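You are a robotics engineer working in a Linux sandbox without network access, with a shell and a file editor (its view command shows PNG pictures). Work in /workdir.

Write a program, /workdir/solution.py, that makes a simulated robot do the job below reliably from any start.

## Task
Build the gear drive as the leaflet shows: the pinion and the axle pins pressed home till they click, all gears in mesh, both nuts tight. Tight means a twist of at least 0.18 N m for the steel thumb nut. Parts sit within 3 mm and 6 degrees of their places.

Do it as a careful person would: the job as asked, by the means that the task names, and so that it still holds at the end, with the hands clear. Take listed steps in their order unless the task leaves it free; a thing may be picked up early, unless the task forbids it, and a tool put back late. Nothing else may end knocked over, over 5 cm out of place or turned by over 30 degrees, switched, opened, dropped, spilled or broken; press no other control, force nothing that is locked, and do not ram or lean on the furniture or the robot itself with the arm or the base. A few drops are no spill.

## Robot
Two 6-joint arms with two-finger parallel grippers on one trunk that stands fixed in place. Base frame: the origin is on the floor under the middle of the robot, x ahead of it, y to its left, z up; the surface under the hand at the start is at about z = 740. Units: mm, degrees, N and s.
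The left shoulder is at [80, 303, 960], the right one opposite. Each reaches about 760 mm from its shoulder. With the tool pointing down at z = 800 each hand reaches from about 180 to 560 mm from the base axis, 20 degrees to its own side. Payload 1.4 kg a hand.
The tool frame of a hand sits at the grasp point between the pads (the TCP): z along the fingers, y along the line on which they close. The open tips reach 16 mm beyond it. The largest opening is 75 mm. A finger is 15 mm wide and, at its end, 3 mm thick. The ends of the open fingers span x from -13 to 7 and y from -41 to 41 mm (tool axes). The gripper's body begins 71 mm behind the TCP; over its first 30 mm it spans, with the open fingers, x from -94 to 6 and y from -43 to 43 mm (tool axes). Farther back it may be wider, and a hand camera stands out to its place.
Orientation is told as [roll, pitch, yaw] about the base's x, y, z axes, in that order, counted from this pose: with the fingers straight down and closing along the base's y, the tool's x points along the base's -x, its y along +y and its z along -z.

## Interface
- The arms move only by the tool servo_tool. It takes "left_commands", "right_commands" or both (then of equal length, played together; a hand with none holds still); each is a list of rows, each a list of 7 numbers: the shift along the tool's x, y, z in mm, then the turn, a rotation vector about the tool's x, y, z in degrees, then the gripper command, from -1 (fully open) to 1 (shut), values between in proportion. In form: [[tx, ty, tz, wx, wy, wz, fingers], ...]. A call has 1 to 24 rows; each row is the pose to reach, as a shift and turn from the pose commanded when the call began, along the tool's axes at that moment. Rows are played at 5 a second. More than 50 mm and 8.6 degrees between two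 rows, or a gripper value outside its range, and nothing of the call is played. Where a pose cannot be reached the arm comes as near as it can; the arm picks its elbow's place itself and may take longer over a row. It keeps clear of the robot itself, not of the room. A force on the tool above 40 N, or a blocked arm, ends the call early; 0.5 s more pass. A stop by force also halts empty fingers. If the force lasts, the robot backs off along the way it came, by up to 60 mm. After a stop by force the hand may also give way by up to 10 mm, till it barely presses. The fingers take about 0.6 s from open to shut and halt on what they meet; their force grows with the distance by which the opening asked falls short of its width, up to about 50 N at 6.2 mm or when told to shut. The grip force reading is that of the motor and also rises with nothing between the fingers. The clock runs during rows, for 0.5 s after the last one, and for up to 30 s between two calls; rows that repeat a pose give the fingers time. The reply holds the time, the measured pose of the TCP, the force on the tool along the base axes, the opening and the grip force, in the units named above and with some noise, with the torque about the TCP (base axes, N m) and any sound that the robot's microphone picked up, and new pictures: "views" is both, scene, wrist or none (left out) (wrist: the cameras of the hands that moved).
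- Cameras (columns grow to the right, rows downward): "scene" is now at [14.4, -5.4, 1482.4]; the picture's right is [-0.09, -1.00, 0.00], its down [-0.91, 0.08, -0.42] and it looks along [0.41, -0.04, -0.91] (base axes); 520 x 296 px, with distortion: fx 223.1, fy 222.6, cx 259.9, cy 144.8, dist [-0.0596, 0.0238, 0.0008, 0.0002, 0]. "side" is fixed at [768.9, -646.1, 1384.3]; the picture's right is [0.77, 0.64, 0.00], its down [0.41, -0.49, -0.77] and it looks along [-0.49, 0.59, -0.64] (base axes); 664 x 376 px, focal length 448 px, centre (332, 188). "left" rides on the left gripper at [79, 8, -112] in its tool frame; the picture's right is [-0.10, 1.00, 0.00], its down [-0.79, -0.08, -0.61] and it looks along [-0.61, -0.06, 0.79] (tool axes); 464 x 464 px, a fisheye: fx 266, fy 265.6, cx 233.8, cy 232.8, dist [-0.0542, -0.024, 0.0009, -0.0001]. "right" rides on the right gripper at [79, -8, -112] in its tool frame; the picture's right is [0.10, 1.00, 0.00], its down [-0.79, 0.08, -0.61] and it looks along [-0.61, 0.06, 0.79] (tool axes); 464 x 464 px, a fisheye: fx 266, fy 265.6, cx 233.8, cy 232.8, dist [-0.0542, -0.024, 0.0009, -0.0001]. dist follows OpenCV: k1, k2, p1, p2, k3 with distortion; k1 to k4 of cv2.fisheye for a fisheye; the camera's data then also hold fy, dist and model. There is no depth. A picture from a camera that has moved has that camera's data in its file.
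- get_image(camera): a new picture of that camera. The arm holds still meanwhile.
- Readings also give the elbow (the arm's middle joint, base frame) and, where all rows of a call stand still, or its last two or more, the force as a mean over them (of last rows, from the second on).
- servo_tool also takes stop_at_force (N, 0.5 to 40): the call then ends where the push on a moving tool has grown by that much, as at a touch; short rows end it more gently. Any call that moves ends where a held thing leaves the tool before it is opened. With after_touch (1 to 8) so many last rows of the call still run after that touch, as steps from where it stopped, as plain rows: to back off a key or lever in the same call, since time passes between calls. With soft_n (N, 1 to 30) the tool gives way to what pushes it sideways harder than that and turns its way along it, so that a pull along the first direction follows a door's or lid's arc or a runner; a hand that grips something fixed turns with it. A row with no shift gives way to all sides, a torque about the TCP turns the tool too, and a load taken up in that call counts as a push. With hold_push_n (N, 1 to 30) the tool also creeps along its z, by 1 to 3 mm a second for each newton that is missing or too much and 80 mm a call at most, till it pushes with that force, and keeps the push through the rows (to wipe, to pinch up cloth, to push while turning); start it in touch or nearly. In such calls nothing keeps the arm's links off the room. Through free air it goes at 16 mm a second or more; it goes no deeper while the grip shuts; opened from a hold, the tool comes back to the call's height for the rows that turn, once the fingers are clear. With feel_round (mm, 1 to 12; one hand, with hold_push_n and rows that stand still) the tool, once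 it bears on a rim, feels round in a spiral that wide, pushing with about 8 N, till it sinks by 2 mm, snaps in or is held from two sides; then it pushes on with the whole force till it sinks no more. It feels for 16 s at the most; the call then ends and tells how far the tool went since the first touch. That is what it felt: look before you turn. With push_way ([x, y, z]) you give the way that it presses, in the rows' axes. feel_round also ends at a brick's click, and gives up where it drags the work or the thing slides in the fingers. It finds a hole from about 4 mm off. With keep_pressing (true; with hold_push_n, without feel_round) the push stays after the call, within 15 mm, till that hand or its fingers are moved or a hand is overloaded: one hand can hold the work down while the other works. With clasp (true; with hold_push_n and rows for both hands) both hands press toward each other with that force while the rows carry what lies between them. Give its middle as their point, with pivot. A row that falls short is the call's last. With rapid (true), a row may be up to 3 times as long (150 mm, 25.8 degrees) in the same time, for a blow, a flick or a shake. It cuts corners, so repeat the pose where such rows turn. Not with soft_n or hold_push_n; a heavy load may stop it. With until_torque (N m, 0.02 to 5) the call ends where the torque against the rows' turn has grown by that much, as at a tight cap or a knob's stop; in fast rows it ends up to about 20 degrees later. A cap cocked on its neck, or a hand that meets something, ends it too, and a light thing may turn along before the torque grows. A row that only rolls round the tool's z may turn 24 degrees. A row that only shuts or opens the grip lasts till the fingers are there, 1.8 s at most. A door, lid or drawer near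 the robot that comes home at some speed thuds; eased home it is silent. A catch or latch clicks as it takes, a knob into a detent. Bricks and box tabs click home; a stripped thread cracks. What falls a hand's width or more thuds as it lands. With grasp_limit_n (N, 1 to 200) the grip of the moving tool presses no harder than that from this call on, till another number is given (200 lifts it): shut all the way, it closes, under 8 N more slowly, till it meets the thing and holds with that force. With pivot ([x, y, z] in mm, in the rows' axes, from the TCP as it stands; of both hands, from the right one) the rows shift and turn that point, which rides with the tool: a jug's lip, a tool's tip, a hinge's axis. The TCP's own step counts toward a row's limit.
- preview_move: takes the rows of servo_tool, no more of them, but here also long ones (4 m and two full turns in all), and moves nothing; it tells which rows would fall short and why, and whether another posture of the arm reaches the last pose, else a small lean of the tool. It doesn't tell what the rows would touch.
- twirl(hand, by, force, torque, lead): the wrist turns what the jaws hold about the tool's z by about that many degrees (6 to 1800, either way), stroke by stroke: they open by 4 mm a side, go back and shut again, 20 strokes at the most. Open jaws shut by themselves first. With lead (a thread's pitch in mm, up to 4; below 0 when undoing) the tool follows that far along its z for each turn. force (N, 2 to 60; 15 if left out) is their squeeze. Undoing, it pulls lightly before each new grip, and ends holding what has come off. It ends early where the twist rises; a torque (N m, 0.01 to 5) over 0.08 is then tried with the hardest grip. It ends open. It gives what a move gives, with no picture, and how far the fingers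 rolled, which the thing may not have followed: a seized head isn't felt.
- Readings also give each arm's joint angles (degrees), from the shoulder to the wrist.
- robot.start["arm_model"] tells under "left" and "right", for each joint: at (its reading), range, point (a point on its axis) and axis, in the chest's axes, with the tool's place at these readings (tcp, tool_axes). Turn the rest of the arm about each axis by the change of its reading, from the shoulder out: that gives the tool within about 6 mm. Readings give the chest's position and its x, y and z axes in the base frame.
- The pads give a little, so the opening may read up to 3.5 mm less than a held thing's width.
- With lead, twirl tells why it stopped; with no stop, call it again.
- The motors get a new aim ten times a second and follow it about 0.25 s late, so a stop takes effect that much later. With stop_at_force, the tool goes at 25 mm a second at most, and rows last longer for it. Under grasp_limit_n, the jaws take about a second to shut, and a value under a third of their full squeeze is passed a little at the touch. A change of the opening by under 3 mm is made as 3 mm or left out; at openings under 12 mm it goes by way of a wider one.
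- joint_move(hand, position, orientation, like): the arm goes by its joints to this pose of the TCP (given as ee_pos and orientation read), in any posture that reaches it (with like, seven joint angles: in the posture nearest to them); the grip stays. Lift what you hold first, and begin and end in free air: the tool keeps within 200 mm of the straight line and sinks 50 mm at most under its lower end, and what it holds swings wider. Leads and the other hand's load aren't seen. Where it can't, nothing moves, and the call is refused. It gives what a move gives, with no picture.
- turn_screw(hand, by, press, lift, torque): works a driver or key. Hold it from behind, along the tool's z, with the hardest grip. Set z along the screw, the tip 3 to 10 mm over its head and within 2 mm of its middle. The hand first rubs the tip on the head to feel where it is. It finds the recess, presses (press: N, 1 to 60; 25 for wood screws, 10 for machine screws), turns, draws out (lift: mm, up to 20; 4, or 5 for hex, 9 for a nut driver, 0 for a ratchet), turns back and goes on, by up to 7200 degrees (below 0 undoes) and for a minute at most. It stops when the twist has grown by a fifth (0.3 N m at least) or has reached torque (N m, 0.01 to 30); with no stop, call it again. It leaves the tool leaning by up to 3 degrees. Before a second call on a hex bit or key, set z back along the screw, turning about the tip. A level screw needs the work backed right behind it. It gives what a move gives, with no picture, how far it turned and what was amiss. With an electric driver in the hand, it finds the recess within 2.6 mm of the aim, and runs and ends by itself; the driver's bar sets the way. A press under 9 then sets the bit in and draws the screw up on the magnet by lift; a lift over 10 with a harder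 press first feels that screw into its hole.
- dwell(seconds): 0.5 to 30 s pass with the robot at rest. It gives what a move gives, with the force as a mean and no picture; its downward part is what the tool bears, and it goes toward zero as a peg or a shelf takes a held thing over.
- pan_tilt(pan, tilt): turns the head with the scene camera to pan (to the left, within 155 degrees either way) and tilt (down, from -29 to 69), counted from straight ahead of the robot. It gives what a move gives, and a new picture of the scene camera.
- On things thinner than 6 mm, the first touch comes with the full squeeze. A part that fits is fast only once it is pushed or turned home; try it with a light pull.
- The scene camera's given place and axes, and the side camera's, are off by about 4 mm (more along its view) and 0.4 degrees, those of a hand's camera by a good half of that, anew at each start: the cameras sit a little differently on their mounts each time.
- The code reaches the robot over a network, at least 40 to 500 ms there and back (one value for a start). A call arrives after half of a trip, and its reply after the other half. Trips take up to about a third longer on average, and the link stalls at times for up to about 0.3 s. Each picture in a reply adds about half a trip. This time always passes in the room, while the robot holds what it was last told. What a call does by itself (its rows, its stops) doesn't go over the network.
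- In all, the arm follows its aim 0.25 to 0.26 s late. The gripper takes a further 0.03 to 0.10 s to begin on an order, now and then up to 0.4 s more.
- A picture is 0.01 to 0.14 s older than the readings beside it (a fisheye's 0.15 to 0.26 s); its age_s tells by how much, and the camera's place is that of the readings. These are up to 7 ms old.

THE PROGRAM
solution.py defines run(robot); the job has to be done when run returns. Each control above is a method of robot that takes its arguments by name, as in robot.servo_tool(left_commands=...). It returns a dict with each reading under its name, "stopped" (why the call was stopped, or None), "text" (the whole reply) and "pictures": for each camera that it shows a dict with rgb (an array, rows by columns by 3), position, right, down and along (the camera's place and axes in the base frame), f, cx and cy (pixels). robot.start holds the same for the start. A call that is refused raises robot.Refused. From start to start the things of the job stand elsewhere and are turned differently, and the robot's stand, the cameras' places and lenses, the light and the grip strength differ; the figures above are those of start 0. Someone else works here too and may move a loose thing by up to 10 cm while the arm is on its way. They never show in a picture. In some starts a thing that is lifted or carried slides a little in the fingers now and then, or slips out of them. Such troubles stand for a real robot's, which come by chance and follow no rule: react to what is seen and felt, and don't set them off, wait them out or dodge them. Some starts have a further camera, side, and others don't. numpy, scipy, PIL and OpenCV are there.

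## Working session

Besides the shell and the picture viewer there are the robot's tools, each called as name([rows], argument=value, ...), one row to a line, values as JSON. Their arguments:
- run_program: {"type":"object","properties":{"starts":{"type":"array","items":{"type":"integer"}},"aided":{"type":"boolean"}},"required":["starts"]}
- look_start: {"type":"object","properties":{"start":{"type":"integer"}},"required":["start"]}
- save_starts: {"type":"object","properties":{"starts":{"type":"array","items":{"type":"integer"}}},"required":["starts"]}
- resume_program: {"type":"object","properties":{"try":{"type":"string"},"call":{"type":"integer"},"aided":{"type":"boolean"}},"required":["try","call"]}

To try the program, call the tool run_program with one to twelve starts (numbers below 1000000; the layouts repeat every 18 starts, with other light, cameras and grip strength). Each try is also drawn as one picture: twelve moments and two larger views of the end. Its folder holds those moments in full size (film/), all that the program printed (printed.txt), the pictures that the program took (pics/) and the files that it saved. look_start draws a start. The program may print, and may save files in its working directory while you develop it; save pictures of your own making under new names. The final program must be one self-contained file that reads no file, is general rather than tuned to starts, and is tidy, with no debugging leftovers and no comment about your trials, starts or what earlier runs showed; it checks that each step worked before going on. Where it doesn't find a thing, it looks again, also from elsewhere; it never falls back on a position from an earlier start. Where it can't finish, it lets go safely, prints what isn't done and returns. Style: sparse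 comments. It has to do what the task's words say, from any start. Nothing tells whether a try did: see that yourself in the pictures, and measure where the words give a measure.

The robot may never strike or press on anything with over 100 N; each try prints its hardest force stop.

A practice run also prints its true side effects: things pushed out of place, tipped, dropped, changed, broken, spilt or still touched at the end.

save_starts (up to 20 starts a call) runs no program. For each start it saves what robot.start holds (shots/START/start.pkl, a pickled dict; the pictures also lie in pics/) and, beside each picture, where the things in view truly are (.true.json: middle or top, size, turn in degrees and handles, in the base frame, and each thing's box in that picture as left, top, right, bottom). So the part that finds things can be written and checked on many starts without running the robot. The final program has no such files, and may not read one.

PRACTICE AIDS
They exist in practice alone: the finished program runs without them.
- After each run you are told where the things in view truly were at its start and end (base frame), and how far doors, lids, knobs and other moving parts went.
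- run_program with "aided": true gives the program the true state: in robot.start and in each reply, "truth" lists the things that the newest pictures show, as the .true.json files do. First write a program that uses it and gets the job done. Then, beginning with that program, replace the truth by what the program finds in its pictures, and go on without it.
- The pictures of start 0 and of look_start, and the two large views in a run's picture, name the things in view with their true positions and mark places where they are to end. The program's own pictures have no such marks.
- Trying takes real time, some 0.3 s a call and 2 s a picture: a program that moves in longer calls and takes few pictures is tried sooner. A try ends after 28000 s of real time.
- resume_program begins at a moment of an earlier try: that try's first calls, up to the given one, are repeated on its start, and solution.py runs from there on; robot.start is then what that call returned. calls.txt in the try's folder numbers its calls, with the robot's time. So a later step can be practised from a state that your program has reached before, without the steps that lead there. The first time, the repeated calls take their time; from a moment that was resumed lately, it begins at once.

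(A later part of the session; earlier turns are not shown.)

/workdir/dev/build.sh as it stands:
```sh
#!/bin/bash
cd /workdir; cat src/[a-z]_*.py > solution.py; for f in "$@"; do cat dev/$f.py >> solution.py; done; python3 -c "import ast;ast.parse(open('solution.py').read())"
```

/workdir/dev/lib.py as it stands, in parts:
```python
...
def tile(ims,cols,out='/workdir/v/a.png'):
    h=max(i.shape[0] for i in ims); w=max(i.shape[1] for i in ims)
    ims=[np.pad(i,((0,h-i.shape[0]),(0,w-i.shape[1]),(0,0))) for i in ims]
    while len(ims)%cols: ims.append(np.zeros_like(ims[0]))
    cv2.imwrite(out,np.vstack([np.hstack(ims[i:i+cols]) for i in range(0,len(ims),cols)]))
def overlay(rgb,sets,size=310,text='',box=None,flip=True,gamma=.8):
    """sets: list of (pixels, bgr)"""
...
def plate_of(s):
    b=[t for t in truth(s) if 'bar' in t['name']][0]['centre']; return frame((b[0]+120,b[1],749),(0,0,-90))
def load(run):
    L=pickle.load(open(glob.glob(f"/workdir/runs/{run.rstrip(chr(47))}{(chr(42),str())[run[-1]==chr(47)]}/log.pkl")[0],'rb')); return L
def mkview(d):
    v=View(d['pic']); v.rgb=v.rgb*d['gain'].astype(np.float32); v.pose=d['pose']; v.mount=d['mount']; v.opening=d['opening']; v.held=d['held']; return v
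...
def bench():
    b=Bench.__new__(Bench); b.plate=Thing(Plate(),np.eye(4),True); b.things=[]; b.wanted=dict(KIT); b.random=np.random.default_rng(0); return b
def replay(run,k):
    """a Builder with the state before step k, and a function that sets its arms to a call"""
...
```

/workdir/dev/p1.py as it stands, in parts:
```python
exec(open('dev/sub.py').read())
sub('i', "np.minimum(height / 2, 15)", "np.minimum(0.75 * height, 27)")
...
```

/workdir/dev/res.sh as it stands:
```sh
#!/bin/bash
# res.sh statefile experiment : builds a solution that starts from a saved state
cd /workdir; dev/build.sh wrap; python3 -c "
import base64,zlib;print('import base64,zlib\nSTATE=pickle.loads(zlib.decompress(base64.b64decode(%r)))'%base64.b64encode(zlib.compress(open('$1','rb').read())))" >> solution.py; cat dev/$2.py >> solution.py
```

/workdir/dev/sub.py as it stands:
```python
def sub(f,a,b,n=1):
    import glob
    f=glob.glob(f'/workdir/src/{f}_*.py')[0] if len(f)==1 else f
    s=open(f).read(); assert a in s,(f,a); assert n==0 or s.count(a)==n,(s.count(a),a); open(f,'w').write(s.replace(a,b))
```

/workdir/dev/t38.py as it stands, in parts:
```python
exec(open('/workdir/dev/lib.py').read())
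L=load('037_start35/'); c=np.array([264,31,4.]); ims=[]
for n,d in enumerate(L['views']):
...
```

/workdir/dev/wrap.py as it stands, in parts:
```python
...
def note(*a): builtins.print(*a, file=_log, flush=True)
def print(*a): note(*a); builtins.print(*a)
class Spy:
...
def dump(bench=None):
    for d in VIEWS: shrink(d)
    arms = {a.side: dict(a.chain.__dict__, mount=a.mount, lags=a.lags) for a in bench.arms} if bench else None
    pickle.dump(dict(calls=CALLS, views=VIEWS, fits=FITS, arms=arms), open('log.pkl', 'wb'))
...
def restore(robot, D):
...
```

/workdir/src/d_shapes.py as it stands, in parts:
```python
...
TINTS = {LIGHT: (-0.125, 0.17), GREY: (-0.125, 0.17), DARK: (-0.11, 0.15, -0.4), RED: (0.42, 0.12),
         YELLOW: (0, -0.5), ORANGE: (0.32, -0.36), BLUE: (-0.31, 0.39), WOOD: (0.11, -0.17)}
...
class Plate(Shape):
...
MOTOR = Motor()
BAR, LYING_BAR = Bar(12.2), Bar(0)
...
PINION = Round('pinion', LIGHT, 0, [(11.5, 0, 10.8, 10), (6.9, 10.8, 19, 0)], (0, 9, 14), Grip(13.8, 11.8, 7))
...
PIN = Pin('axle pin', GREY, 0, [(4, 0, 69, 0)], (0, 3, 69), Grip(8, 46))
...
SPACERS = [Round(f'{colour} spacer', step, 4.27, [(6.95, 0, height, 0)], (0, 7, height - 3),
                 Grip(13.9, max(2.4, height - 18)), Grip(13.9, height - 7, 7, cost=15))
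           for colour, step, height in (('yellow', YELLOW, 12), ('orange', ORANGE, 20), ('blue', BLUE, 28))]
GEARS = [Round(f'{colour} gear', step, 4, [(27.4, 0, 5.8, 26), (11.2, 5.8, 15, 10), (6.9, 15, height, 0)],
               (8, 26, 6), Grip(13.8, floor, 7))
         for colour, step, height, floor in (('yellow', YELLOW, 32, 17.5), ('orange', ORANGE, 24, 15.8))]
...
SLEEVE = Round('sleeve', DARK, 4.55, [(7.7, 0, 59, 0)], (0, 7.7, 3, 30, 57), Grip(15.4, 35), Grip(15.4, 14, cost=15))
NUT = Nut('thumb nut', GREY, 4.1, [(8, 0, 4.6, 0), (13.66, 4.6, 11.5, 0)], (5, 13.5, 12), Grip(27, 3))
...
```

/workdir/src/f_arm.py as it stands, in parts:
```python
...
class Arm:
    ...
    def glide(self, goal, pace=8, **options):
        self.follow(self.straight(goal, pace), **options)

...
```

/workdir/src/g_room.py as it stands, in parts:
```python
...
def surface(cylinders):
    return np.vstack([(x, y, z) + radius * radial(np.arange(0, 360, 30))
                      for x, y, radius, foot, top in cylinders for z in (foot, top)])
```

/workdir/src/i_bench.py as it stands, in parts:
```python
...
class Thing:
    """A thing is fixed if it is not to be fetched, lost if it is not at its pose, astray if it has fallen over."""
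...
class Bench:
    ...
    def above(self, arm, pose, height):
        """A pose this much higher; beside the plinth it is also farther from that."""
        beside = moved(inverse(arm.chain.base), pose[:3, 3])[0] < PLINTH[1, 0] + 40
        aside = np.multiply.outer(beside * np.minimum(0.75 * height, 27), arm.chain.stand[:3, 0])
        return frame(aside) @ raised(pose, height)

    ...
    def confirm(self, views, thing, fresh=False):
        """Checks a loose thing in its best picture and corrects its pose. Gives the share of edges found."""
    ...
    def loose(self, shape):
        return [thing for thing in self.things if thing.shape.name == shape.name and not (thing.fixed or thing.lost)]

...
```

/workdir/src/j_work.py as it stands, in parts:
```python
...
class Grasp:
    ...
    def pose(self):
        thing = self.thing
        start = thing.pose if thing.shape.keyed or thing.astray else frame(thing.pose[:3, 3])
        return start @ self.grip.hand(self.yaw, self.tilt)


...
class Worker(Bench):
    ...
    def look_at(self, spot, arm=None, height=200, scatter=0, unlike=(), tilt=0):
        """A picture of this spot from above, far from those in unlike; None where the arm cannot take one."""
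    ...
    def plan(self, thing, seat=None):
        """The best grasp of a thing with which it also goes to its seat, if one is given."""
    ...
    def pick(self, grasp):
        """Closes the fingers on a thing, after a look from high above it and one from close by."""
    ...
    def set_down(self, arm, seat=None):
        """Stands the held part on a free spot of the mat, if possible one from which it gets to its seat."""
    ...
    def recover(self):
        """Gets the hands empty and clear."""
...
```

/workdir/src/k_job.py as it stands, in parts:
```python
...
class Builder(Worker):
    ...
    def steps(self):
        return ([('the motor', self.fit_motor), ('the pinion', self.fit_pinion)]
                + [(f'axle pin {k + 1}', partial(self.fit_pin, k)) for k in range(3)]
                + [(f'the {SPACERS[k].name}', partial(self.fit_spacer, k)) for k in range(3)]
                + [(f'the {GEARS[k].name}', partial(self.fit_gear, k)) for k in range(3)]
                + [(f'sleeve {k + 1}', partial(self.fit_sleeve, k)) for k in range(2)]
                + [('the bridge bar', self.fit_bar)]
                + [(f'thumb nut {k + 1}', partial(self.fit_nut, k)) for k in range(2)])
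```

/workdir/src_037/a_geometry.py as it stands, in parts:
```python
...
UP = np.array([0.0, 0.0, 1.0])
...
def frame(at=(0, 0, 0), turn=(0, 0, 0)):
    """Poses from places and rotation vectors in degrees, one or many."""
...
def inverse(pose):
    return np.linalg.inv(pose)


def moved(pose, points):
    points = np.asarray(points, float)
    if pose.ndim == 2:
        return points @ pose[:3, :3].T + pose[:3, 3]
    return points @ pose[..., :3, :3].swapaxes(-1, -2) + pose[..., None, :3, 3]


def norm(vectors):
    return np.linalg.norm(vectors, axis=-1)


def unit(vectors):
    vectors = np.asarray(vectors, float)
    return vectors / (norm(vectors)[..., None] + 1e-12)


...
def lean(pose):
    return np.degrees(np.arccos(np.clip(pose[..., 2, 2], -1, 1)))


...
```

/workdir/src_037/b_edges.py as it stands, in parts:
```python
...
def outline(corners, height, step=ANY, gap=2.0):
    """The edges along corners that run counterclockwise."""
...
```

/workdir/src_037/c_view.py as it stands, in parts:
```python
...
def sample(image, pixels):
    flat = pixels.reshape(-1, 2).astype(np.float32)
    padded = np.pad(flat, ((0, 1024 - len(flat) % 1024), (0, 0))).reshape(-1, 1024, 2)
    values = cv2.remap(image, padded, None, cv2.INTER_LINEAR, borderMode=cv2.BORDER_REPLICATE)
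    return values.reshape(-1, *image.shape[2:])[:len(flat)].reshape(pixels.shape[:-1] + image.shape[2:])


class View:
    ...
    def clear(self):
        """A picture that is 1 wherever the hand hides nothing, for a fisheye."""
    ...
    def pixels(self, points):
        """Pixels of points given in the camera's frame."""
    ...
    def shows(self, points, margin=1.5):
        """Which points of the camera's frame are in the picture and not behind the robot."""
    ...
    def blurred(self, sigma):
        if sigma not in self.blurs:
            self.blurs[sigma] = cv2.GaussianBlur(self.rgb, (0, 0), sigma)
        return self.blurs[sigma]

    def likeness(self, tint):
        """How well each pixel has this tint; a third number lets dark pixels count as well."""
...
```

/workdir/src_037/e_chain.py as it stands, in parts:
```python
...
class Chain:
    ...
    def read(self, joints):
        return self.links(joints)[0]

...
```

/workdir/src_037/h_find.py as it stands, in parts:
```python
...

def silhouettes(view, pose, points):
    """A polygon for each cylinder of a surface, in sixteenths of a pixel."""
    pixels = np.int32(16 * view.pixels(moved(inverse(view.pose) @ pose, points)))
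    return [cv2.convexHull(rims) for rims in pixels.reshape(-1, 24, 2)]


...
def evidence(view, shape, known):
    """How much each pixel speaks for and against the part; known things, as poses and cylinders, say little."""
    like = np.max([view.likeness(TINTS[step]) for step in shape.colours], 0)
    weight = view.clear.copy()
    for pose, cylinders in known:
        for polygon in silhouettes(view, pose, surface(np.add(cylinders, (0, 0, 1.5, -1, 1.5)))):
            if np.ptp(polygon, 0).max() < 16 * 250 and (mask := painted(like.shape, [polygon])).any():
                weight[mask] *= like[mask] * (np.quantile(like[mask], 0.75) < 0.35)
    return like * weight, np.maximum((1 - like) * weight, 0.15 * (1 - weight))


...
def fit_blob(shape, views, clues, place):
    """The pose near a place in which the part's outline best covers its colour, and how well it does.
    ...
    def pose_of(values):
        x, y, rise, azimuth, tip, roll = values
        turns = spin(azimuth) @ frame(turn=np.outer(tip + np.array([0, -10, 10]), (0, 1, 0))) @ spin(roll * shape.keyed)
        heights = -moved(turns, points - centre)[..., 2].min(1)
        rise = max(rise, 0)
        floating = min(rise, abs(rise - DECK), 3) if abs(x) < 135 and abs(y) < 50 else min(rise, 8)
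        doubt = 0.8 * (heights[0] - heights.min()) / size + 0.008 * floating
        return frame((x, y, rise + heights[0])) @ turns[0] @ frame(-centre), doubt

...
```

View /workdir/v/a.png

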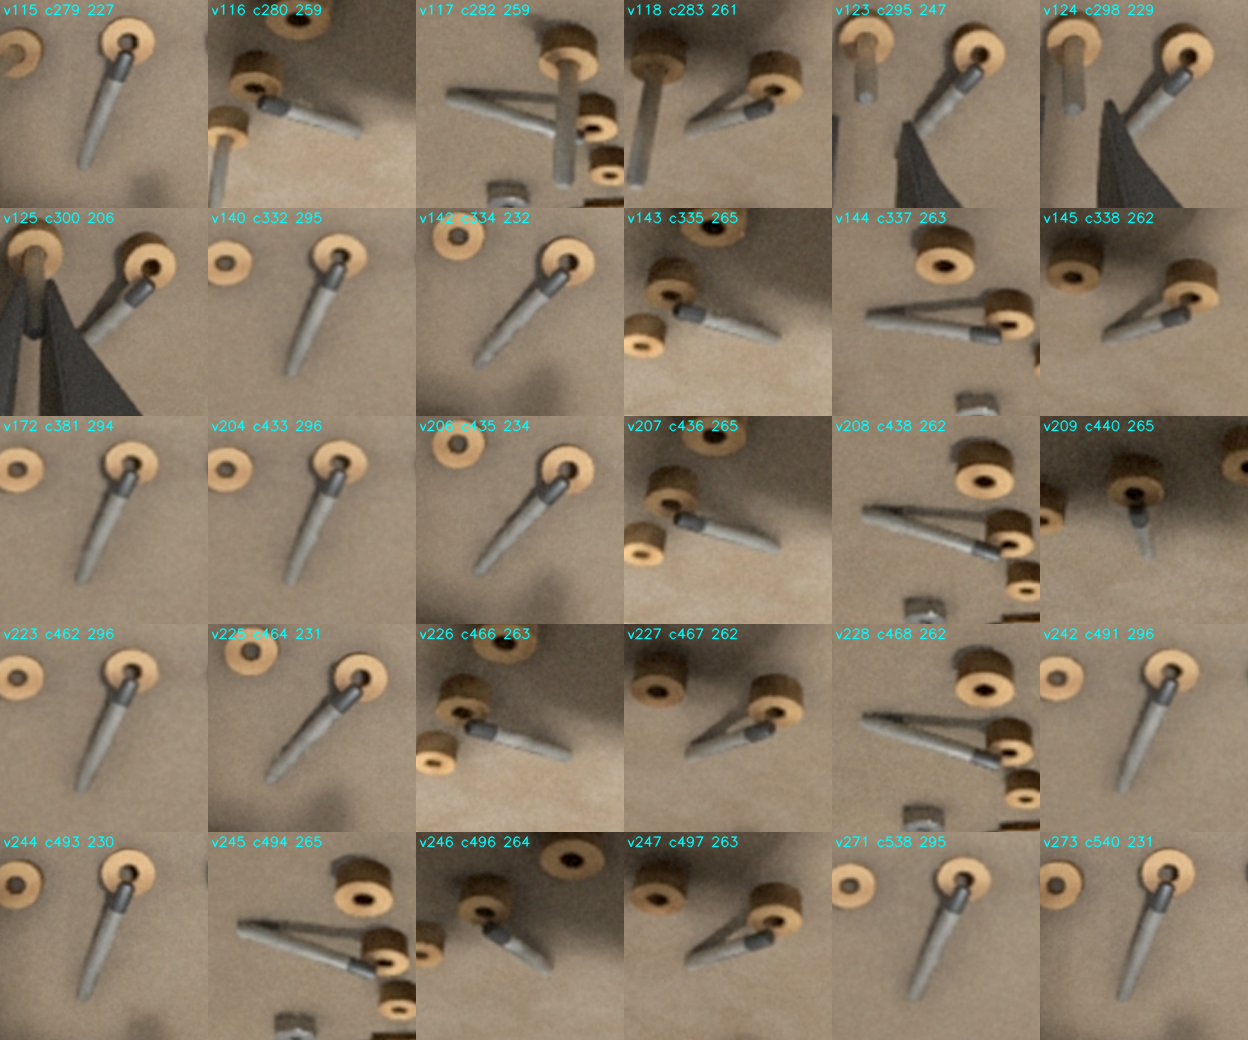

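```bash
cd /workdir && cat dev/x11.py dev/x12.py dev/x13.py; cat > dev/t39.py <<'EOF'
exec(open('/workdir/dev/lib.py').read())
b,at,L=replay('037_start35/',4)
b.things=[t for t in b.things if not (t.shape.name=='axle pin' and not t.fixed)]
print([(t.shape.name,t.pose[:2,3].round().tolist()) for t in b.things])
def clues(views):
    known=[(t.pose,t.shape.cylinders) for t in [b.plate]+b.things if not t.lost]
    return [evidence(v,PIN,known+[(np.eye(4),Plate.fittings)]) for v in views]
V=lambda a,c:[mkview(d) for d in L['views'] if a<d['call']<=c]
ims=[]
for a,c,place in ((333,338,(264,31,9)),(434,440,(264,31,9)),(463,468,(264,31,9)),(492,497,(264,31,9)),(539,544,(264,31,9)),(580,588,(264,31,9)),(338,345,(-265,189,4)),(345,352,(-166,111,4)),(382,391,(-314,195,4)),(391,396,(-382,184,4)),(396,403,(209,246,4)),(505,510,(-114,-1,50))):
    near=V(a,c); C=clues(near); s,p=fit_blob(PIN,near,C,np.array(place,float)); print(a,len(near),round(s,2),p is not None and (p[:3,3],p[:3,2]))
    if p is not None:
        for v,(pro,con) in list(zip(near,C))[:2]:
            q=moved(inverse(v.pose),place); px=v.pixels(moved(inverse(v.pose)@p,surface(PIN.cylinders)))
            ims.append(overlay(np.dstack([pro*255,pro*255,con*100]),[(px,(0,0,255))],size=208,box=(*v.pixels(q),60*266/norm(q)),flip=False,text=f'{a} {s:.2f}'))
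tile(ims,6)
EOF
python3 dev/t39.py
```

```text
def spoil(b, shape):
    if not b.loose(shape): raise Trouble("none")
    global TILTS
    keep, TILTS = TILTS, np.array([-35, 47])
    grasp = min((b.plan(t) for t in b.loose(shape)), key=lambda g: g.cost); TILTS = keep
    if grasp.arm is None: raise Trouble('no grasp')
    thing = grasp.thing; _, _, r, foot, top = max(shape.cylinders, key=lambda c: c[2])
    if shape.teeth: grasp.grip = Grip(2 * r - 1, 2.4, 14)
    b.pick(grasp); arm = grasp.arm; arm.glide(b.above(arm, arm.pose, 22), 4); held = arm.held
    held.pose = held.pose @ frame((0, 0, foot + top), (180, 0, 0)); held.grip = Pinch(held.grip.width, 0, 16)
    b.set_down(arm); note('SPOILT', shape.name, b.robot.n)


def run(robot):
    robot = Spy(robot); b = Builder(robot); rng = np.random.default_rng(int(abs(robot.start['left_ee_pos'][0]) * 10))
    try:
        b.prepare()
        jobs = [GEARS[0], PINION, PINION, SPACERS[0], GEARS[1]]
        for shape in [NUT, GEARS[2]] + [jobs[i] for i in rng.permutation(len(jobs))[:1]]:
            try: spoil(b, shape)
            except Trouble as e: note('NOT SPOILT', shape.name, e); b.recover(); continue
            for attempt in range(4):
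                try:
                    things = b.seek(shape)
                    if shape is NUT and not b.check_nuts(things): continue
                    strays = [t for t in things if t.astray]
                    if not strays: note('UPRIGHT', shape.name, b.all_found(shape), robot.n); break
                    g = b.plan_rescue(strays[0]); trace('rescue', g.cost, g.arm and g.arm.side, g.yaw, g.tilt, lean(strays[0].pose))
                    if g.arm is None: break
                    b.pick(g); g.arm.glide(b.above(g.arm, g.arm.pose, 22), 4); b.set_down(g.arm)
                except Trouble as e: note('TROUBLE', e); b.recover()
        b.recover()
    finally: dump(b)


def run(robot):
    robot = Spy(robot); b = Builder(robot); name = 'prepare'; rng = np.random.default_rng(int(abs(robot.start['left_ee_pos'][0]) * 10))
    bring = b.bring; todo = set()
    def dropping(arm, seat):
        if arm.held.shape.name in todo:
            todo.discard(arm.held.shape.name); DROP.append(rng.uniform(0.25, 0.8)); DROP_W[0] = arm.held.grip.width
        try: return bring(arm, seat)
        finally: DROP.clear()
    b.bring = dropping
    try:
        b.prepare(); note([(t.shape.name, t.pose[:2, 3].round().tolist()) for t in b.things])
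        todo.update(rng.choice([s.name for s in [MOTOR, PINION, *SPACERS, *GEARS]], 2, replace=False))
        for k, (name, step) in enumerate(b.steps()):
            note('STEP', name, robot.t, robot.n); save(b, f'state{k}')
            if name == 'thumb nut 1':
                try: spoil(b, NUT)
                except Trouble as e: note('NOT SPOILT', e); b.recover()
            if name == 'thumb nut 2': todo.add(NUT.name)
            step()
        b.recover()
    except Trouble as e: print(name, e); note(traceback.format_exc())
    finally: dump(b)


def run(robot):
    robot = Spy(robot); b = restore(robot, STATE); steps = b.steps()
    try:
        for turn in (9, -7):
            motor = next(t for t in b.things if t.shape is MOTOR)
            seat = Seat(frame((RING, 0, DECK), turn * UP), RING_TOP, 360)
            b.leave(b.thread(MOTOR, seat, motor), seat); note('TURNED', robot.n)
            note('BACK', untwist(b.true_motor()), robot.n)
        b.recover()
    except Trouble as e: print(e); note(traceback.format_exc())
    finally: dump(b)
[('bridge bar', [0.0, -121.0]), ('yellow gear', [-381.0, -78.0]), ('orange gear', [-224.0, 7.0]), ('blue gear', [-326.0, 160.0]), ('yellow spacer', [-271.0, -156.0]), ('orange spacer', [-203.0, 160.0]), ('blue spacer', [-334.0, 6.0]), ('thumb nut', [165.0, 72.0]), ('thumb nut', [218.0, 174.0]), ('sleeve', [-220.0, 115.0]), ('sleeve', [-167.0, 111.0]), ('wooden ring', [-260.0, -116.0]), ('wooden ring', [-200.0, -116.0]), ('rests', [-0.0, -120.0]), ('pinion', [36.0, 1.0]), ('motor', [50.0, 0.0]), ('pin holder', [201.0, -1.0]), ('axle pin', [-0.0, 0.0]), ('pin holder', [251.0, -1.0]), ('pin holder', [301.0, -1.0]), ('axle pin', [-37.0, 0.0])]
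333 4 0.28 (array([248.24,  -3.06,  15.17]), array([ 0.41,  0.91, -0.09]))
434 4 0.29 (array([277.61,  60.59,   8.24]), array([-0.41, -0.91,  0.09]))
463 4 0.28 (array([276.84,  59.95,   9.29]), array([-0.42, -0.9 ,  0.08]))
492 4 0.27 (array([247.15,  -2.73,  15.01]), array([ 0.43,  0.9 , -0.08]))
539 4 0.29 (array([277.18,  59.53,   8.99]), array([-0.43, -0.9 ,  0.09]))
580 4 0.4 (array([249.36,  -1.59,  14.42]), array([ 0.41,  0.91, -0.09]))
338 4 0.16 (array([-327.51,  194.73,    4.  ]), array([ 0.99, -0.1 ,  0.  ]))
345 4 0.09 (array([-189.78,  111.26,    0.06]), array([0.01, 0.01, 1.  ]))
382 4 0.2 (array([-274.19,  190.82,    6.52]), array([-1.  , -0.01, -0.04]))
391 4 0.14 (array([-393.6 ,  197.56,    4.  ]), array([ 0.99, -0.11,  0.02]))
396 4 0.13 (array([222.74, 250.89,   3.99]), array([-1.  , -0.03,  0.08]))
505 4 0.22 (array([-113.27,    1.51,   24.72]), array([-0.01, -0.01,  1.  ]))
```

View /workdir/v/a.png

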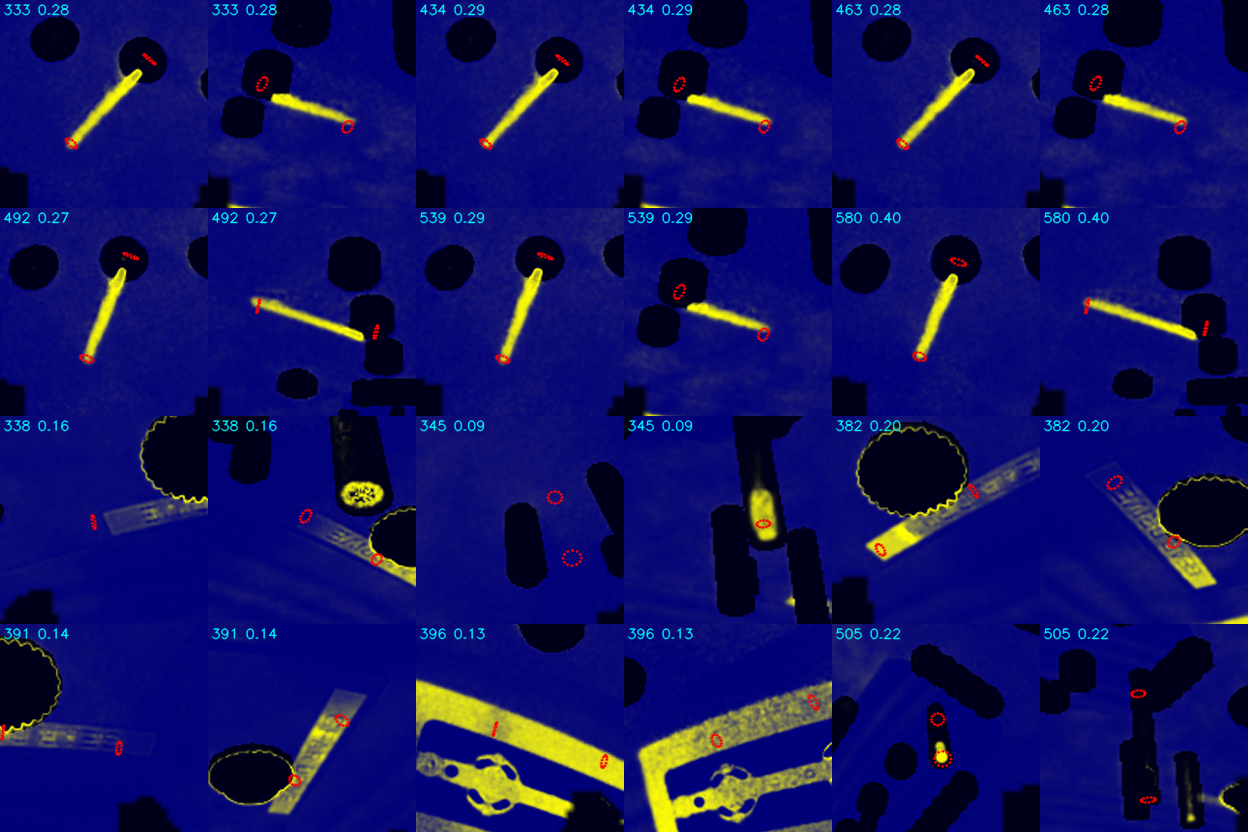

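```bash
cd /workdir && cat > dev/x14.py <<'EOF'


def run(robot):
    robot = Spy(robot); b = restore(robot, STATE)
    try:
        for thing in b.loose(PIN):
            g = b.plan(thing); b.pick(g); g.arm.glide(b.above(g.arm, g.arm.pose, 22), 4); b.set_down(g.arm); note('DOWN', robot.n)
            b.look_at(b.things[-1].pose[:2, 3], None, 130, tilt=25)
        b.recover()
    except Trouble as e: print(e); note(traceback.format_exc())
    finally: dump(b)
EOF
grep STEP runs/037_start27/log.txt | head -6; dev/res.sh runs/037_start27/state2.pkl x14
```

```text
STEP the motor 144.8 40
STEP the pinion 215.3 63
STEP axle pin 1 286.8 90
STEP axle pin 2 343.0 111
STEP axle pin 3 404.8 135
STEP the yellow spacer 473.3 160
```

resume_program(try="037_start27", call=90)

```text
start 27: the program ran to its end; ended at 421 s after 60 calls; force stops 0; side effects: none; picture: runs/038_start27/film.png
truly, at the start (base frame, mm): red gear motor middle [270.0, -174.0, 767.0], turned -21.0 degrees; yellow spacer middle [523.0, 192.0, 755.0], turned 40.0 degrees; yellow gear middle [522.0, 107.0, 765.0], turned 69.0 degrees; orange spacer middle [312.0, 51.0, 759.0], turned -32.0 degrees; orange gear middle [361.0, 253.0, 761.0], turned -101.0 degrees; blue spacer middle [352.0, 391.0, 763.0], turned -141.0 degrees; blue gear middle [420.0, 392.0, 757.0], turned -125.0 degrees; black sleeve middle [506.0, 302.0, 779.0], turned 95.0 degrees; black sleeve middle [418.0, 291.0, 779.0], turned -66.0 degrees; bridge bar middle [270.0, 40.0, 764.0], turned -90.0 degrees; white pinion middle [528.0, -284.0, 758.0], turned -111.0 degrees; axle pin middle [390.0, -160.0, 783.0], turned -90.0 degrees; axle pin middle [390.0, -210.0, 783.0], turned -90.0 degrees; axle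 pin middle [390.0, -260.0, 783.0], turned -90.0 degrees; steel thumb nut middle [334.0, -258.0, 755.0], turned -60.0 degrees; steel thumb nut middle [475.0, -13.0, 755.0], turned -152.0 degrees
truly, at the end (base frame, mm): red gear motor middle [390.0, -22.0, 779.0], turned -90.0 degrees; yellow spacer middle [523.0, 192.0, 755.0], turned 40.0 degrees; yellow gear middle [522.0, 107.0, 765.0], turned 69.0 degrees; orange spacer middle [312.0, 51.0, 759.0], turned -32.0 degrees; orange gear middle [361.0, 253.0, 761.0], turned -101.0 degrees; blue spacer middle [352.0, 391.0, 763.0], turned -141.0 degrees; blue gear middle [420.0, 392.0, 757.0], turned -125.0 degrees; black sleeve middle [506.0, 302.0, 779.0], turned 95.0 degrees; black sleeve middle [418.0, 291.0, 779.0], turned -66.0 degrees; bridge bar middle [270.0, 40.0, 764.0], turned -90.0 degrees; white pinion middle [390.0, 3.0, 796.0], turned -51.0 degrees; axle pin middle [323.0, -170.0, 783.0], turned 30.0 degrees; axle pin middle [323.0, -204.0, 783.0], turned -90.0 degrees; axle pin middle [290.0, -275.0, 783.0], turned -90.0 degrees; steel thumb nut middle [334.0, -258.0, 755.0], turned -60.0 degrees; steel thumb nut middle [475.0, -13.0, 755.0], turned -152.0 degrees
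```

```bash
cd /workdir && grep -l "fit_blob" dev/*.py; for f in runs/03[0-7]*/log.txt; do n=$(grep -c "\] stray" $f); [ $n -gt 0 ] && echo $f $n $(grep -c "\] stray.*False" $f); done; cat $(grep -l "fit_blob" dev/t*.py | tail -2 | head -1)
```

```text
dev/t23.py
dev/t29.py
dev/t39.py
runs/032_start13/log.txt 1 0
runs/032_start15/log.txt 1 0
runs/032_start2/log.txt 1 0
runs/032_start4/log.txt 3 0
runs/033_start13/log.txt 3 0
runs/033_start15/log.txt 6 0
runs/033_start2/log.txt 7 0
runs/033_start4/log.txt 14 0
runs/033_start9/log.txt 14 0
runs/034_start2/log.txt 2 0
runs/034_start4/log.txt 1 0
runs/034_start7/log.txt 2 0
runs/034_start9/log.txt 6 0
runs/035_start20/log.txt 5 0
runs/035_start22/log.txt 2 0
runs/035_start24/log.txt 4 0
runs/035_start25/log.txt 3 0
runs/037_start35/log.txt 16 13
runs/037_start39/log.txt 40 20
exec(open('/workdir/dev/lib.py').read())
from multiprocessing import Pool
import re
SH={s.name:s for s in PARTS[:-2]}
def cases():
    for run in ('033_start4/','033_start2/','033_start9/','033_start15/','033_start13/','032_start2/','032_start13/'):
        prev=None; n=0
        for l in open(f'/workdir/runs/{run}log.txt'):
            if l.startswith('SPOILT'): name=[k for k in SH if k in l][0]; n=0
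            m=re.match(r'\s+\[(\d+)\] (blob|stray) ([\d.]+) (.*)',l)
            if m and m[2]=='stray' and m[4]!=prev and 'array' in m[4]:
                prev=m[4]; x=np.array(re.findall(r'-?\d+\.\d*',m[4]),float); n+=1
                if n<4: yield run,int(m[1]),name,x[:3]+x[3:]*SH[name].height/2,float(m[3]),np.degrees(np.arccos(x[5]))
def job(c):
    run,call,name,place,sc,ln=c; L=load(run); s=int(run.split('start')[1][:-1]); sh=SH[name]
    V=[mkview(d) for d in L['views'] if d['call']<=call][-4:]
    for v in V: v.on_robot=plate_of(s)@v.pose
    t0=time.time(); score,P=fit_blob(sh,V,[evidence(v,sh,[]) for v in V],place)
    return f'{run[6:]} {call} {name}: was {sc} {ln:.0f}  now {score:.2f} lean {lean(P):.0f} axis {P[:2,2]} low {moved(P,surface(sh.cylinders))[:,2].min():.1f} {time.time()-t0:.0f}s'
if __name__=='__main__':
    with Pool(2) as p: print('\n'.join(p.map(job,list(cases()))))
```

```bash
cd /workdir && cat > dev/t40.py <<'EOF'
exec(open('/workdir/dev/lib.py').read())
from multiprocessing import Pool
import re
STEP=[MOTOR,PINION,PIN,PIN,PIN,*SPACERS,*GEARS,SLEEVE,SLEEVE,LYING_BAR,NUT,NUT]
def cases():
    for run in sys.argv[1:]:
        k=-1; seen=[]
        for l in open(f'/workdir/runs/{run}/log.txt'):
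            if l.startswith('STEP'): k+=1
            m=re.match(r'\s+\[(\d+)\] (blob|stray) ([\d.]+) (.*)',l)
            if m and m[2]=='blob' and '[' in m[4]: c0=int(m[1]); x=np.array(re.findall(r'-?\d+\.\d*',m[4]),float)
            if m and m[2]=='stray' and not any(kk==k and norm(x-y)<25 for kk,y in seen):
                seen.append((k,x)); yield run+'/',k,c0,int(m[1]),x,m[3]
def job(c):
    run,k,c0,c1,x,was=c; b,at,L=replay(run,k); sh=STEP[k]
    V=[mkview(d) for d in L['views'] if c0<d['call']<=c1]
    for v in V: v.on_robot=inverse(b.arms[0].chain.base)@v.pose
    known=[(t.pose,t.shape.cylinders) for t in [b.plate]+b.things if not t.lost and (t.fixed or t.shape.name!=sh.name)]+[(np.eye(4),Plate.fittings)]
    out=[]
    for floor in (0,.12):
        C=[evidence(v,sh,known) for v in V]
        C=[(np.maximum(p-floor*(p+q),0)/(1-floor),q) for p,q in C]
        s,P=fit_blob(sh,V,C,np.r_[x[:2],np.clip(x[2],8,60)])
        out.append(f'{s:.2f} '+('' if P is None else f'lean {lean(P):.0f} {P[:3,3].round()}'))
    return f'{run} {c0} {sh.name} {x.round()} was {was} | '+' | '.join(out)
if __name__=='__main__':
    with Pool(2) as p: print('\n'.join(p.map(job,list(cases()))))
EOF
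time python3 dev/t40.py 034_start2 034_start4 034_start7 034_start9 035_start20 035_start22 035_start24 035_start25 037_start35 037_start39
```

```text
multiprocessing.pool.RemoteTraceback: 
"""
Traceback (most recent call last):
  File "/workdir/dev/t40.py", line 15, in job
    run,k,c0,c1,x,was=c; b,at,L=replay(run,k); sh=STEP[k]
                                ~~~~~~^^^^^^^
  File "<string>", line 56, in replay
FileNotFoundError: [Errno 2] No such file or directory: '/workdir/runs/034_start2/state-1.pkl'
"""

The above exception was the direct cause of the following exception:

Traceback (most recent call last):
  File "/workdir/dev/t40.py", line 27, in <module>
    with Pool(2) as p: print('\n'.join(p.map(job,list(cases()))))
                                       ~~~~~^^^^^^^^^^^^^^^^^^^
FileNotFoundError: [Errno 2] No such file or directory: '/workdir/runs/034_start2/state-1.pkl'

real	0m46.869s
user	1m25.462s
sys	0m3.455s
```

```bash
cd /workdir && time python3 dev/t40.py 035_start20 035_start22 035_start24 035_start25 037_start35 037_start39 2>&1 | tail -50
```

```text
035_start20/ 428 orange gear [-66. 130.  23.] was 0.78 | 0.77 lean 139 [-66. 129.  23.] | 0.85 lean 139 [-66. 129.  23.]
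035_start20/ 554 sleeve [  7. 117.   8.] was 0.65 | 0.54 lean 90 [-0. 63.  8.] | 0.61 lean 90 [-0. 62.  8.]
035_start20/ 604 sleeve [ -39. -170.    8.] was 0.51 | 0.64 lean 90 [ -67. -221.    8.] | 0.73 lean 90 [ -67. -221.    8.]
035_start20/ 645 sleeve [-159.  -31.   10.] was 0.57 | 0.44 lean 86 [-210.   -1.    8.] | 0.54 lean 92 [-210.   -0.   10.]
035_start22/ 263 orange spacer [-79.  36.  12.] was 0.52 | 0.52 lean 0 [-79.  37.  12.] | 0.67 lean 0 [-79.  37.  12.]
035_start22/ 271 orange spacer [194.  -8.   7.] was 0.52 | 0.25 lean 88 [190.   0.   7.] | 0.30 lean 87 [190.  -1.   7.]
035_start24/ 227 orange spacer [-163.  126.    7.] was 0.75 | 0.74 lean 89 [-163.  127.    7.] | 0.85 lean 89 [-163.  126.    7.]
035_start24/ 649 thumb nut [ 172. -162.   13.] was 0.42 | 0.42 lean 85 [ 172. -162.   13.] | 0.46 lean 85 [ 172. -162.   13.]
035_start24/ 656 thumb nut [  -7. -230.   14.] was 0.42 | 0.00  | 0.00 
035_start24/ 656 thumb nut [-217.  221.   30.] was 0.42 | 0.23 lean 92 [-217.  229.   16.] | 0.24 lean 93 [-217.  229.   16.]
035_start25/ 212 orange spacer [-92. 126.   7.] was 0.66 | 0.66 lean 90 [-101.  144.    7.] | 0.75 lean 90 [-92. 126.   7.]
035_start25/ 249 orange spacer [ -28. -160.    4.] was 0.72 | 0.71 lean 85 [ -12. -154.    7.] | 0.78 lean 87 [ -30. -162.    7.]
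037_start35/ 278 axle pin [277.  61.   6.] was 0.33 | 0.23 lean 85 [280.  69.   8.] | 0.27 lean 85 [280.  68.   8.]
037_start35/ 333 axle pin [278.  63.   4.] was 0.33 | 0.26 lean 95 [252.   4.  14.] | 0.32 lean 85 [279.  67.   8.]
037_start35/ 338 axle pin [-266.  189.    4.] was 0.33 | 0.16 lean 90 [-259.  189.    4.] | 0.15 lean 90 [-328.  195.    4.]
037_start35/ 345 axle pin [-167.  111.    0.] was 0.33 | 0.09 lean 0 [-189.  111.    0.] | 0.17 lean 4 [-167.  116.    0.]
037_start35/ 382 axle pin [-315.  195.    4.] was 0.33 | 0.19 lean 93 [-274.  191.    7.] | 0.20 lean 88 [-274.  191.    4.]
037_start35/ 391 axle pin [-383.  185.   10.] was 0.33 | 0.14 lean 93 [-394.  196.    7.] | 0.10 lean 0 [-384.  190.    0.]
037_start35/ 396 axle pin [210. 247.   4.] was 0.33 | 0.12 lean 95 [154. 252.   9.] | 0.08 lean 2 [233. 226.   0.]
037_start35/ 463 axle pin [250.   2.  10.] was 0.33 | 0.27 lean 85 [275.  59.   9.] | 0.42 lean 85 [274.  57.  10.]
037_start35/ 505 axle pin [-115.   -1.   28.] was 0.33 | 0.23 lean 2 [-113.    0.   31.] | 0.44 lean 3 [-113.    1.   32.]
037_start39/ 54 motor [110. 247.  34.] was 0.33 | 0.22 lean 87 [105. 258.  85.] | 0.23 lean 88 [105. 263.  82.]
037_start39/ 165 pinion [136. 229.  15.] was 0.36 | 0.33 lean 176 [135. 229.  19.] | 0.33 lean 175 [135. 230.  20.]
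037_start39/ 169 pinion [ 98. 236.  15.] was 0.36 | 0.27 lean 120 [ 87. 231.  16.] | 0.27 lean 88 [ 79. 239.  11.]
037_start39/ 173 pinion [-105.   -2.   83.] was 0.36 | 0.15 lean 121 [-105.    9.   79.] | 0.15 lean 121 [-105.    8.   80.]
037_start39/ 214 pinion [-85. 233.  36.] was 0.33 | 0.25 lean 117 [-105.  234.   25.] | 0.26 lean 119 [-104.  234.   25.]
037_start39/ 220 pinion [ 15. 223.  42.] was 0.33 | 0.14 lean 177 [  2. 232.  58.] | 0.15 lean 180 [  2. 233.  58.]
037_start39/ 244 pinion [ 22. 237.  15.] was 0.33 | 0.30 lean 115 [ 31. 234.  15.] | 0.31 lean 121 [ 32. 235.  16.]
037_start39/ 309 pinion [ 72. 237.  12.] was 0.33 | 0.32 lean 89 [ 78. 237.  11.] | 0.33 lean 90 [ 78. 239.  12.]
037_start39/ 313 pinion [-105.  251.   16.] was 0.39 | 0.39 lean 95 [-125.  259.   12.] | 0.40 lean 97 [-124.  259.   13.]
037_start39/ 342 pinion [-145.  226.   39.] was 0.33 | 0.24 lean 94 [-155.  224.   36.] | 0.24 lean 93 [-156.  224.   36.]
037_start39/ 410 pinion [-55. 221.  45.] was 0.35 | 0.15 lean 122 [-37. 224.  64.] | 0.15 lean 121 [-37. 226.  64.]
037_start39/ 441 pinion [-72. 251.  12.] was 0.33 | 0.00  | 0.00 
037_start39/ 498 pinion [-286.  189.   12.] was 0.4 | 0.27 lean 3 [-299.  194.    1.] | 0.27 lean 1 [-299.  194.    0.]
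037_start39/ 529 pinion [-37. 173.  16.] was 0.33 | 0.13 lean 57 [-20. 188.  29.] | 0.13 lean 121 [-29. 183.  35.]
037_start39/ 562 pinion [ -9. 248.  15.] was 0.36 | 0.31 lean 97 [-14. 257.  13.] | 0.32 lean 95 [-15. 258.  12.]
real	0m47.916s
user	1m21.223s
sys	0m2.105s
```

```bash
cd /workdir && cat > /tmp/e3.py <<'EOF'
exec(open('dev/sub.py').read())
sub('h', '''    """How much each pixel speaks for and against the part; known things, as poses and cylinders, say little."""
    like = np.max([view.likeness(TINTS[step]) for step in shape.colours], 0)
    weight = view.clear.copy()
''', '''    """How much each pixel of the table speaks for and against the part.

    Known things, given as poses and cylinders, say little.
    """
    like = np.maximum(np.max([view.likeness(TINTS[step]) for step in shape.colours], 0) - 0.12, 0) / 0.88
    rim = outline(np.array([(-1, -1), (1, -1), (1, 1), (-1, 1), (-1, -1)]) * (480, 243), 0, gap=10)[:, :3]
    weight = view.clear * cv2.fillPoly(0 * like, [np.int32(view.pixels(moved(inverse(view.pose), rim)))], 1)
''')
sub('h', "np.quantile(like[mask], 0.75) < 0.35", "np.quantile(like[mask], 0.75) < 0.26")
sub('h', "doubt = 0.8 * (heights[0] - heights.min()) / size + 0.008 * floating", "doubt = 0.8 * min((heights[0] - heights.min()) / size, 0.1) + 0.008 * floating")
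sub('h', '''def silhouettes(view, pose, points):
''', '''def upturned_pin(views, pose):
    """How much more the top of a pin in this pose looks like its dark foot than its other end does."""
    heights, steps = np.arange(0.5, PIN.height), []
    for view in views:
        to_camera = inverse(view.pose) @ pose
        eye = inverse(to_camera)[:3, 3]
        points = moved(to_camera, np.outer(heights, UP) + 4 * unit(eye * (1, 1, 0)))
        if norm(eye[:2]) > 0.3 * norm(eye) and view.shows(points).all():
            shades = np.log(sample(view.blurred(0.7), view.pixels(points))[:, 1] + 8)
            steps.append(np.convolve(shades, np.repeat((1, -1), 6) / 6, 'same'))
    step = np.median(steps, 0) if steps else 0 * heights
    return -step[48:62].min() - step[8:22].max()


def silhouettes(view, pose, points):
''')
EOF
python3 /tmp/e3.py; sed -i 's/for floor in (0,.12):/for floor in (0,):/' dev/t40.py; time python3 dev/t40.py 035_start20 035_start22 035_start24 035_start25 037_start35 037_start39 2>&1 | cut -c1-130 | tail -50
cat > dev/t41.py <<'EOF'
exec(open('/workdir/dev/lib.py').read())
L=load('037_start35/'); V=lambda a,c:[mkview(d) for d in L['views'] if a<d['call']<=c]
def pose(o,z):
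    z=unit(z); return frame(o,np.degrees(np.arccos(z[2]))*unit(np.cross(UP,z)))
flip=frame(69*UP,(180,0,0))
for o,z in (((248.24,-3.06,15.17),(.41,.91,-.09)),((252,4,14),(.41,.91,-.09)),((249.36,-1.59,14.42),(.41,.91,-.09))):
    P=pose(o,z); print([ (round(upturned_pin(V(a,c),P),2),round(upturned_pin(V(a,c),P@flip),2)) for a,c in ((278,283),(333,338),(434,440),(463,468),(492,497),(539,544),(580,588))])
print('standing upturned',[round(upturned_pin([mkview(L['views'][n])],frame((-70,-165,0))),2) for n in (309,310,311)])
for n in (309,310,311):
    b=bench(); t=Thing(PIN,frame((-70,-165,0))); s=b.confirm([mkview(L['views'][n])],t); print(n,s,t.pose[:3,3],upturned_pin([mkview(L['views'][n])],t.pose))
L=load('038_start27/'); P=inverse(plate_of(27))
for c in ((323,-170,749),(323,-204,749),(290,-275,749)):
    for n,d in enumerate(L['views']):
        v=mkview(d); t=Thing(PIN,frame(moved(P,c))); s=bench().confirm([v],t)
        if s and s>.5: print(c,n,round(s,2),round(upturned_pin([v],t.pose),2))
EOF
python3 dev/t41.py
```

```text
035_start20/ 428 orange gear [-66. 130.  23.] was 0.78 | 0.84 lean 139 [-66. 130.  23.]
035_start20/ 554 sleeve [  7. 117.   8.] was 0.65 | 0.68 lean 90 [  6. 121.   8.]
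035_start20/ 604 sleeve [ -39. -170.    8.] was 0.51 | 0.71 lean 90 [ -68. -221.    8.]
035_start20/ 645 sleeve [-159.  -31.   10.] was 0.57 | 0.53 lean 93 [-159.  -30.   11.]
035_start22/ 263 orange spacer [-79.  36.  12.] was 0.52 | 0.67 lean 1 [-79.  37.  11.]
035_start22/ 271 orange spacer [194.  -8.   7.] was 0.52 | 0.30 lean 90 [190.   1.   7.]
035_start24/ 227 orange spacer [-163.  126.    7.] was 0.75 | 0.84 lean 90 [-163.  127.    7.]
035_start24/ 649 thumb nut [ 172. -162.   13.] was 0.42 | 0.44 lean 85 [ 172. -162.   13.]
035_start24/ 656 thumb nut [  -7. -230.   14.] was 0.42 | 0.00 
035_start24/ 656 thumb nut [-217.  221.   30.] was 0.42 | 0.20 lean 88 [-225.  242.   15.]
035_start25/ 212 orange spacer [-92. 126.   7.] was 0.66 | 0.73 lean 90 [-92. 126.   7.]
035_start25/ 249 orange spacer [ -28. -160.    4.] was 0.72 | 0.77 lean 94 [ -31. -162.    8.]
037_start35/ 278 axle pin [277.  61.   6.] was 0.33 | 0.28 lean 95 [253.   5.  14.]
037_start35/ 333 axle pin [278.  63.   4.] was 0.33 | 0.33 lean 77 [277.  66.   4.]
037_start35/ 338 axle pin [-266.  189.    4.] was 0.33 | 0.15 lean 90 [-328.  193.    4.]
037_start35/ 345 axle pin [-167.  111.    0.] was 0.33 | 0.17 lean 4 [-170.  116.    0.]
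037_start35/ 382 axle pin [-315.  195.    4.] was 0.33 | 0.20 lean 89 [-341.  189.    4.]
037_start35/ 391 axle pin [-383.  185.   10.] was 0.33 | 0.16 lean 94 [-324.  185.    9.]
037_start35/ 396 axle pin [210. 247.   4.] was 0.33 | 0.48 lean 90 [272. 233.   4.]
037_start35/ 463 axle pin [250.   2.  10.] was 0.33 | 0.40 lean 77 [276.  61.   4.]
037_start35/ 505 axle pin [-115.   -1.   28.] was 0.33 | 0.43 lean 2 [-113.    1.   31.]
037_start39/ 54 motor [110. 247.  34.] was 0.33 | 0.28 lean 0 [134. 251.   0.]
037_start39/ 165 pinion [136. 229.  15.] was 0.36 | 0.37 lean 119 [142. 231.  15.]
037_start39/ 169 pinion [ 98. 236.  15.] was 0.36 | 0.25 lean 96 [104. 236.  13.]
037_start39/ 173 pinion [-105.   -2.   83.] was 0.36 | 0.14 lean 121 [-105.    8.   80.]
037_start39/ 214 pinion [-85. 233.  36.] was 0.33 | -0.06 lean 90 [-89. 249.  20.]
037_start39/ 220 pinion [ 15. 223.  42.] was 0.33 | 0.00 lean 1 [ 29. 211.  15.]
037_start39/ 244 pinion [ 22. 237.  15.] was 0.33 | 0.15 lean 118 [ 28. 238.  15.]
037_start39/ 309 pinion [ 72. 237.  12.] was 0.33 | 0.23 lean 96 [ 93. 239.  13.]
037_start39/ 313 pinion [-105.  251.   16.] was 0.39 | -0.00 lean 89 [-119.  248.   11.]
037_start39/ 342 pinion [-145.  226.   39.] was 0.33 | -0.06 lean 90 [-149.  242.   23.]
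037_start39/ 410 pinion [-55. 221.  45.] was 0.35 | -0.06 lean 0 [-41. 208.  18.]
037_start39/ 441 pinion [-72. 251.  12.] was 0.33 | 0.00 
037_start39/ 498 pinion [-286.  189.   12.] was 0.4 | 0.26 lean 0 [-299.  193.    0.]
037_start39/ 529 pinion [-37. 173.  16.] was 0.33 | 0.07 lean 0 [-39. 166.   0.]
037_start39/ 562 pinion [ -9. 248.  15.] was 0.36 | 0.05 lean 116 [ -2. 240.  15.]
[(np.float64(-0.5), np.float64(0.5)), (np.float64(-0.47), np.float64(0.47)), (np.float64(-0.44), np.float64(0.44)), (np.float64(-0.5), np.float64(0.5)), (np.float64(-0.56), np.float64(0.56)), (np.float64(-0.51), np.float64(0.51)), (np.float64(-0.54), np.float64(0.54))]
[(np.float64(-0.41), np.float64(0.41)), (np.float64(-0.43), np.float64(0.43)), (np.float64(-0.36), np.float64(0.36)), (np.float64(-0.45), np.float64(0.45)), (np.float64(-0.46), np.float64(0.46)), (np.float64(-0.44), np.float64(0.44)), (np.float64(-0.3), np.float64(0.3))]
[(np.float64(-0.44), np.float64(0.44)), (np.float64(-0.41), np.float64(0.41)), (np.float64(-0.38), np.float64(0.38)), (np.float64(-0.45), np.float64(0.45)), (np.float64(-0.51), np.float64(0.51)), (np.float64(-0.44), np.float64(0.44)), (np.float64(-0.44), np.float64(0.44))]
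standing upturned [np.float64(-0.0), np.float64(0.39), np.float64(0.45)]
309 0.7096774193548387 [ -68.9  -168.24    0.  ] -0.0
310 0.6276595744680851 [ -68.5  -167.97    0.  ] 0.46111635367075615
311 0.574468085106383 [ -67.88 -166.39    0.  ] 0.5314611593882236
(323, -170, 749) 10 0.67 -0.45
(323, -170, 749) 11 0.78 -0.59
(323, -170, 749) 12 0.81 -0.0
(323, -170, 749) 13 0.84 -0.0
(323, -170, 749) 15 0.93 -0.47
(323, -170, 749) 16 0.97 -0.43
(323, -170, 749) 17 0.87 -0.59
(323, -204, 749) 4 0.65 -0.33
(323, -204, 749) 5 0.83 -0.62
(323, -204, 749) 6 0.9 -0.41
(323, -204, 749) 7 0.78 -0.42
(323, -204, 749) 8 0.77 -0.61
(323, -204, 749) 9 0.66 -0.0
(323, -204, 749) 10 0.65 -0.0
(323, -204, 749) 11 0.82 -0.59
(323, -204, 749) 12 0.65 -0.0
(323, -204, 749) 13 0.62 -0.0
(323, -204, 749) 14 0.69 -0.0
(323, -204, 749) 15 0.94 -0.45
(323, -204, 749) 16 0.89 -0.38
(290, -275, 749) 16 0.74 -0.4
(290, -275, 749) 17 0.55 -0.41
real	0m27.574s
user	0m49.954s
sys	0m2.080s
```

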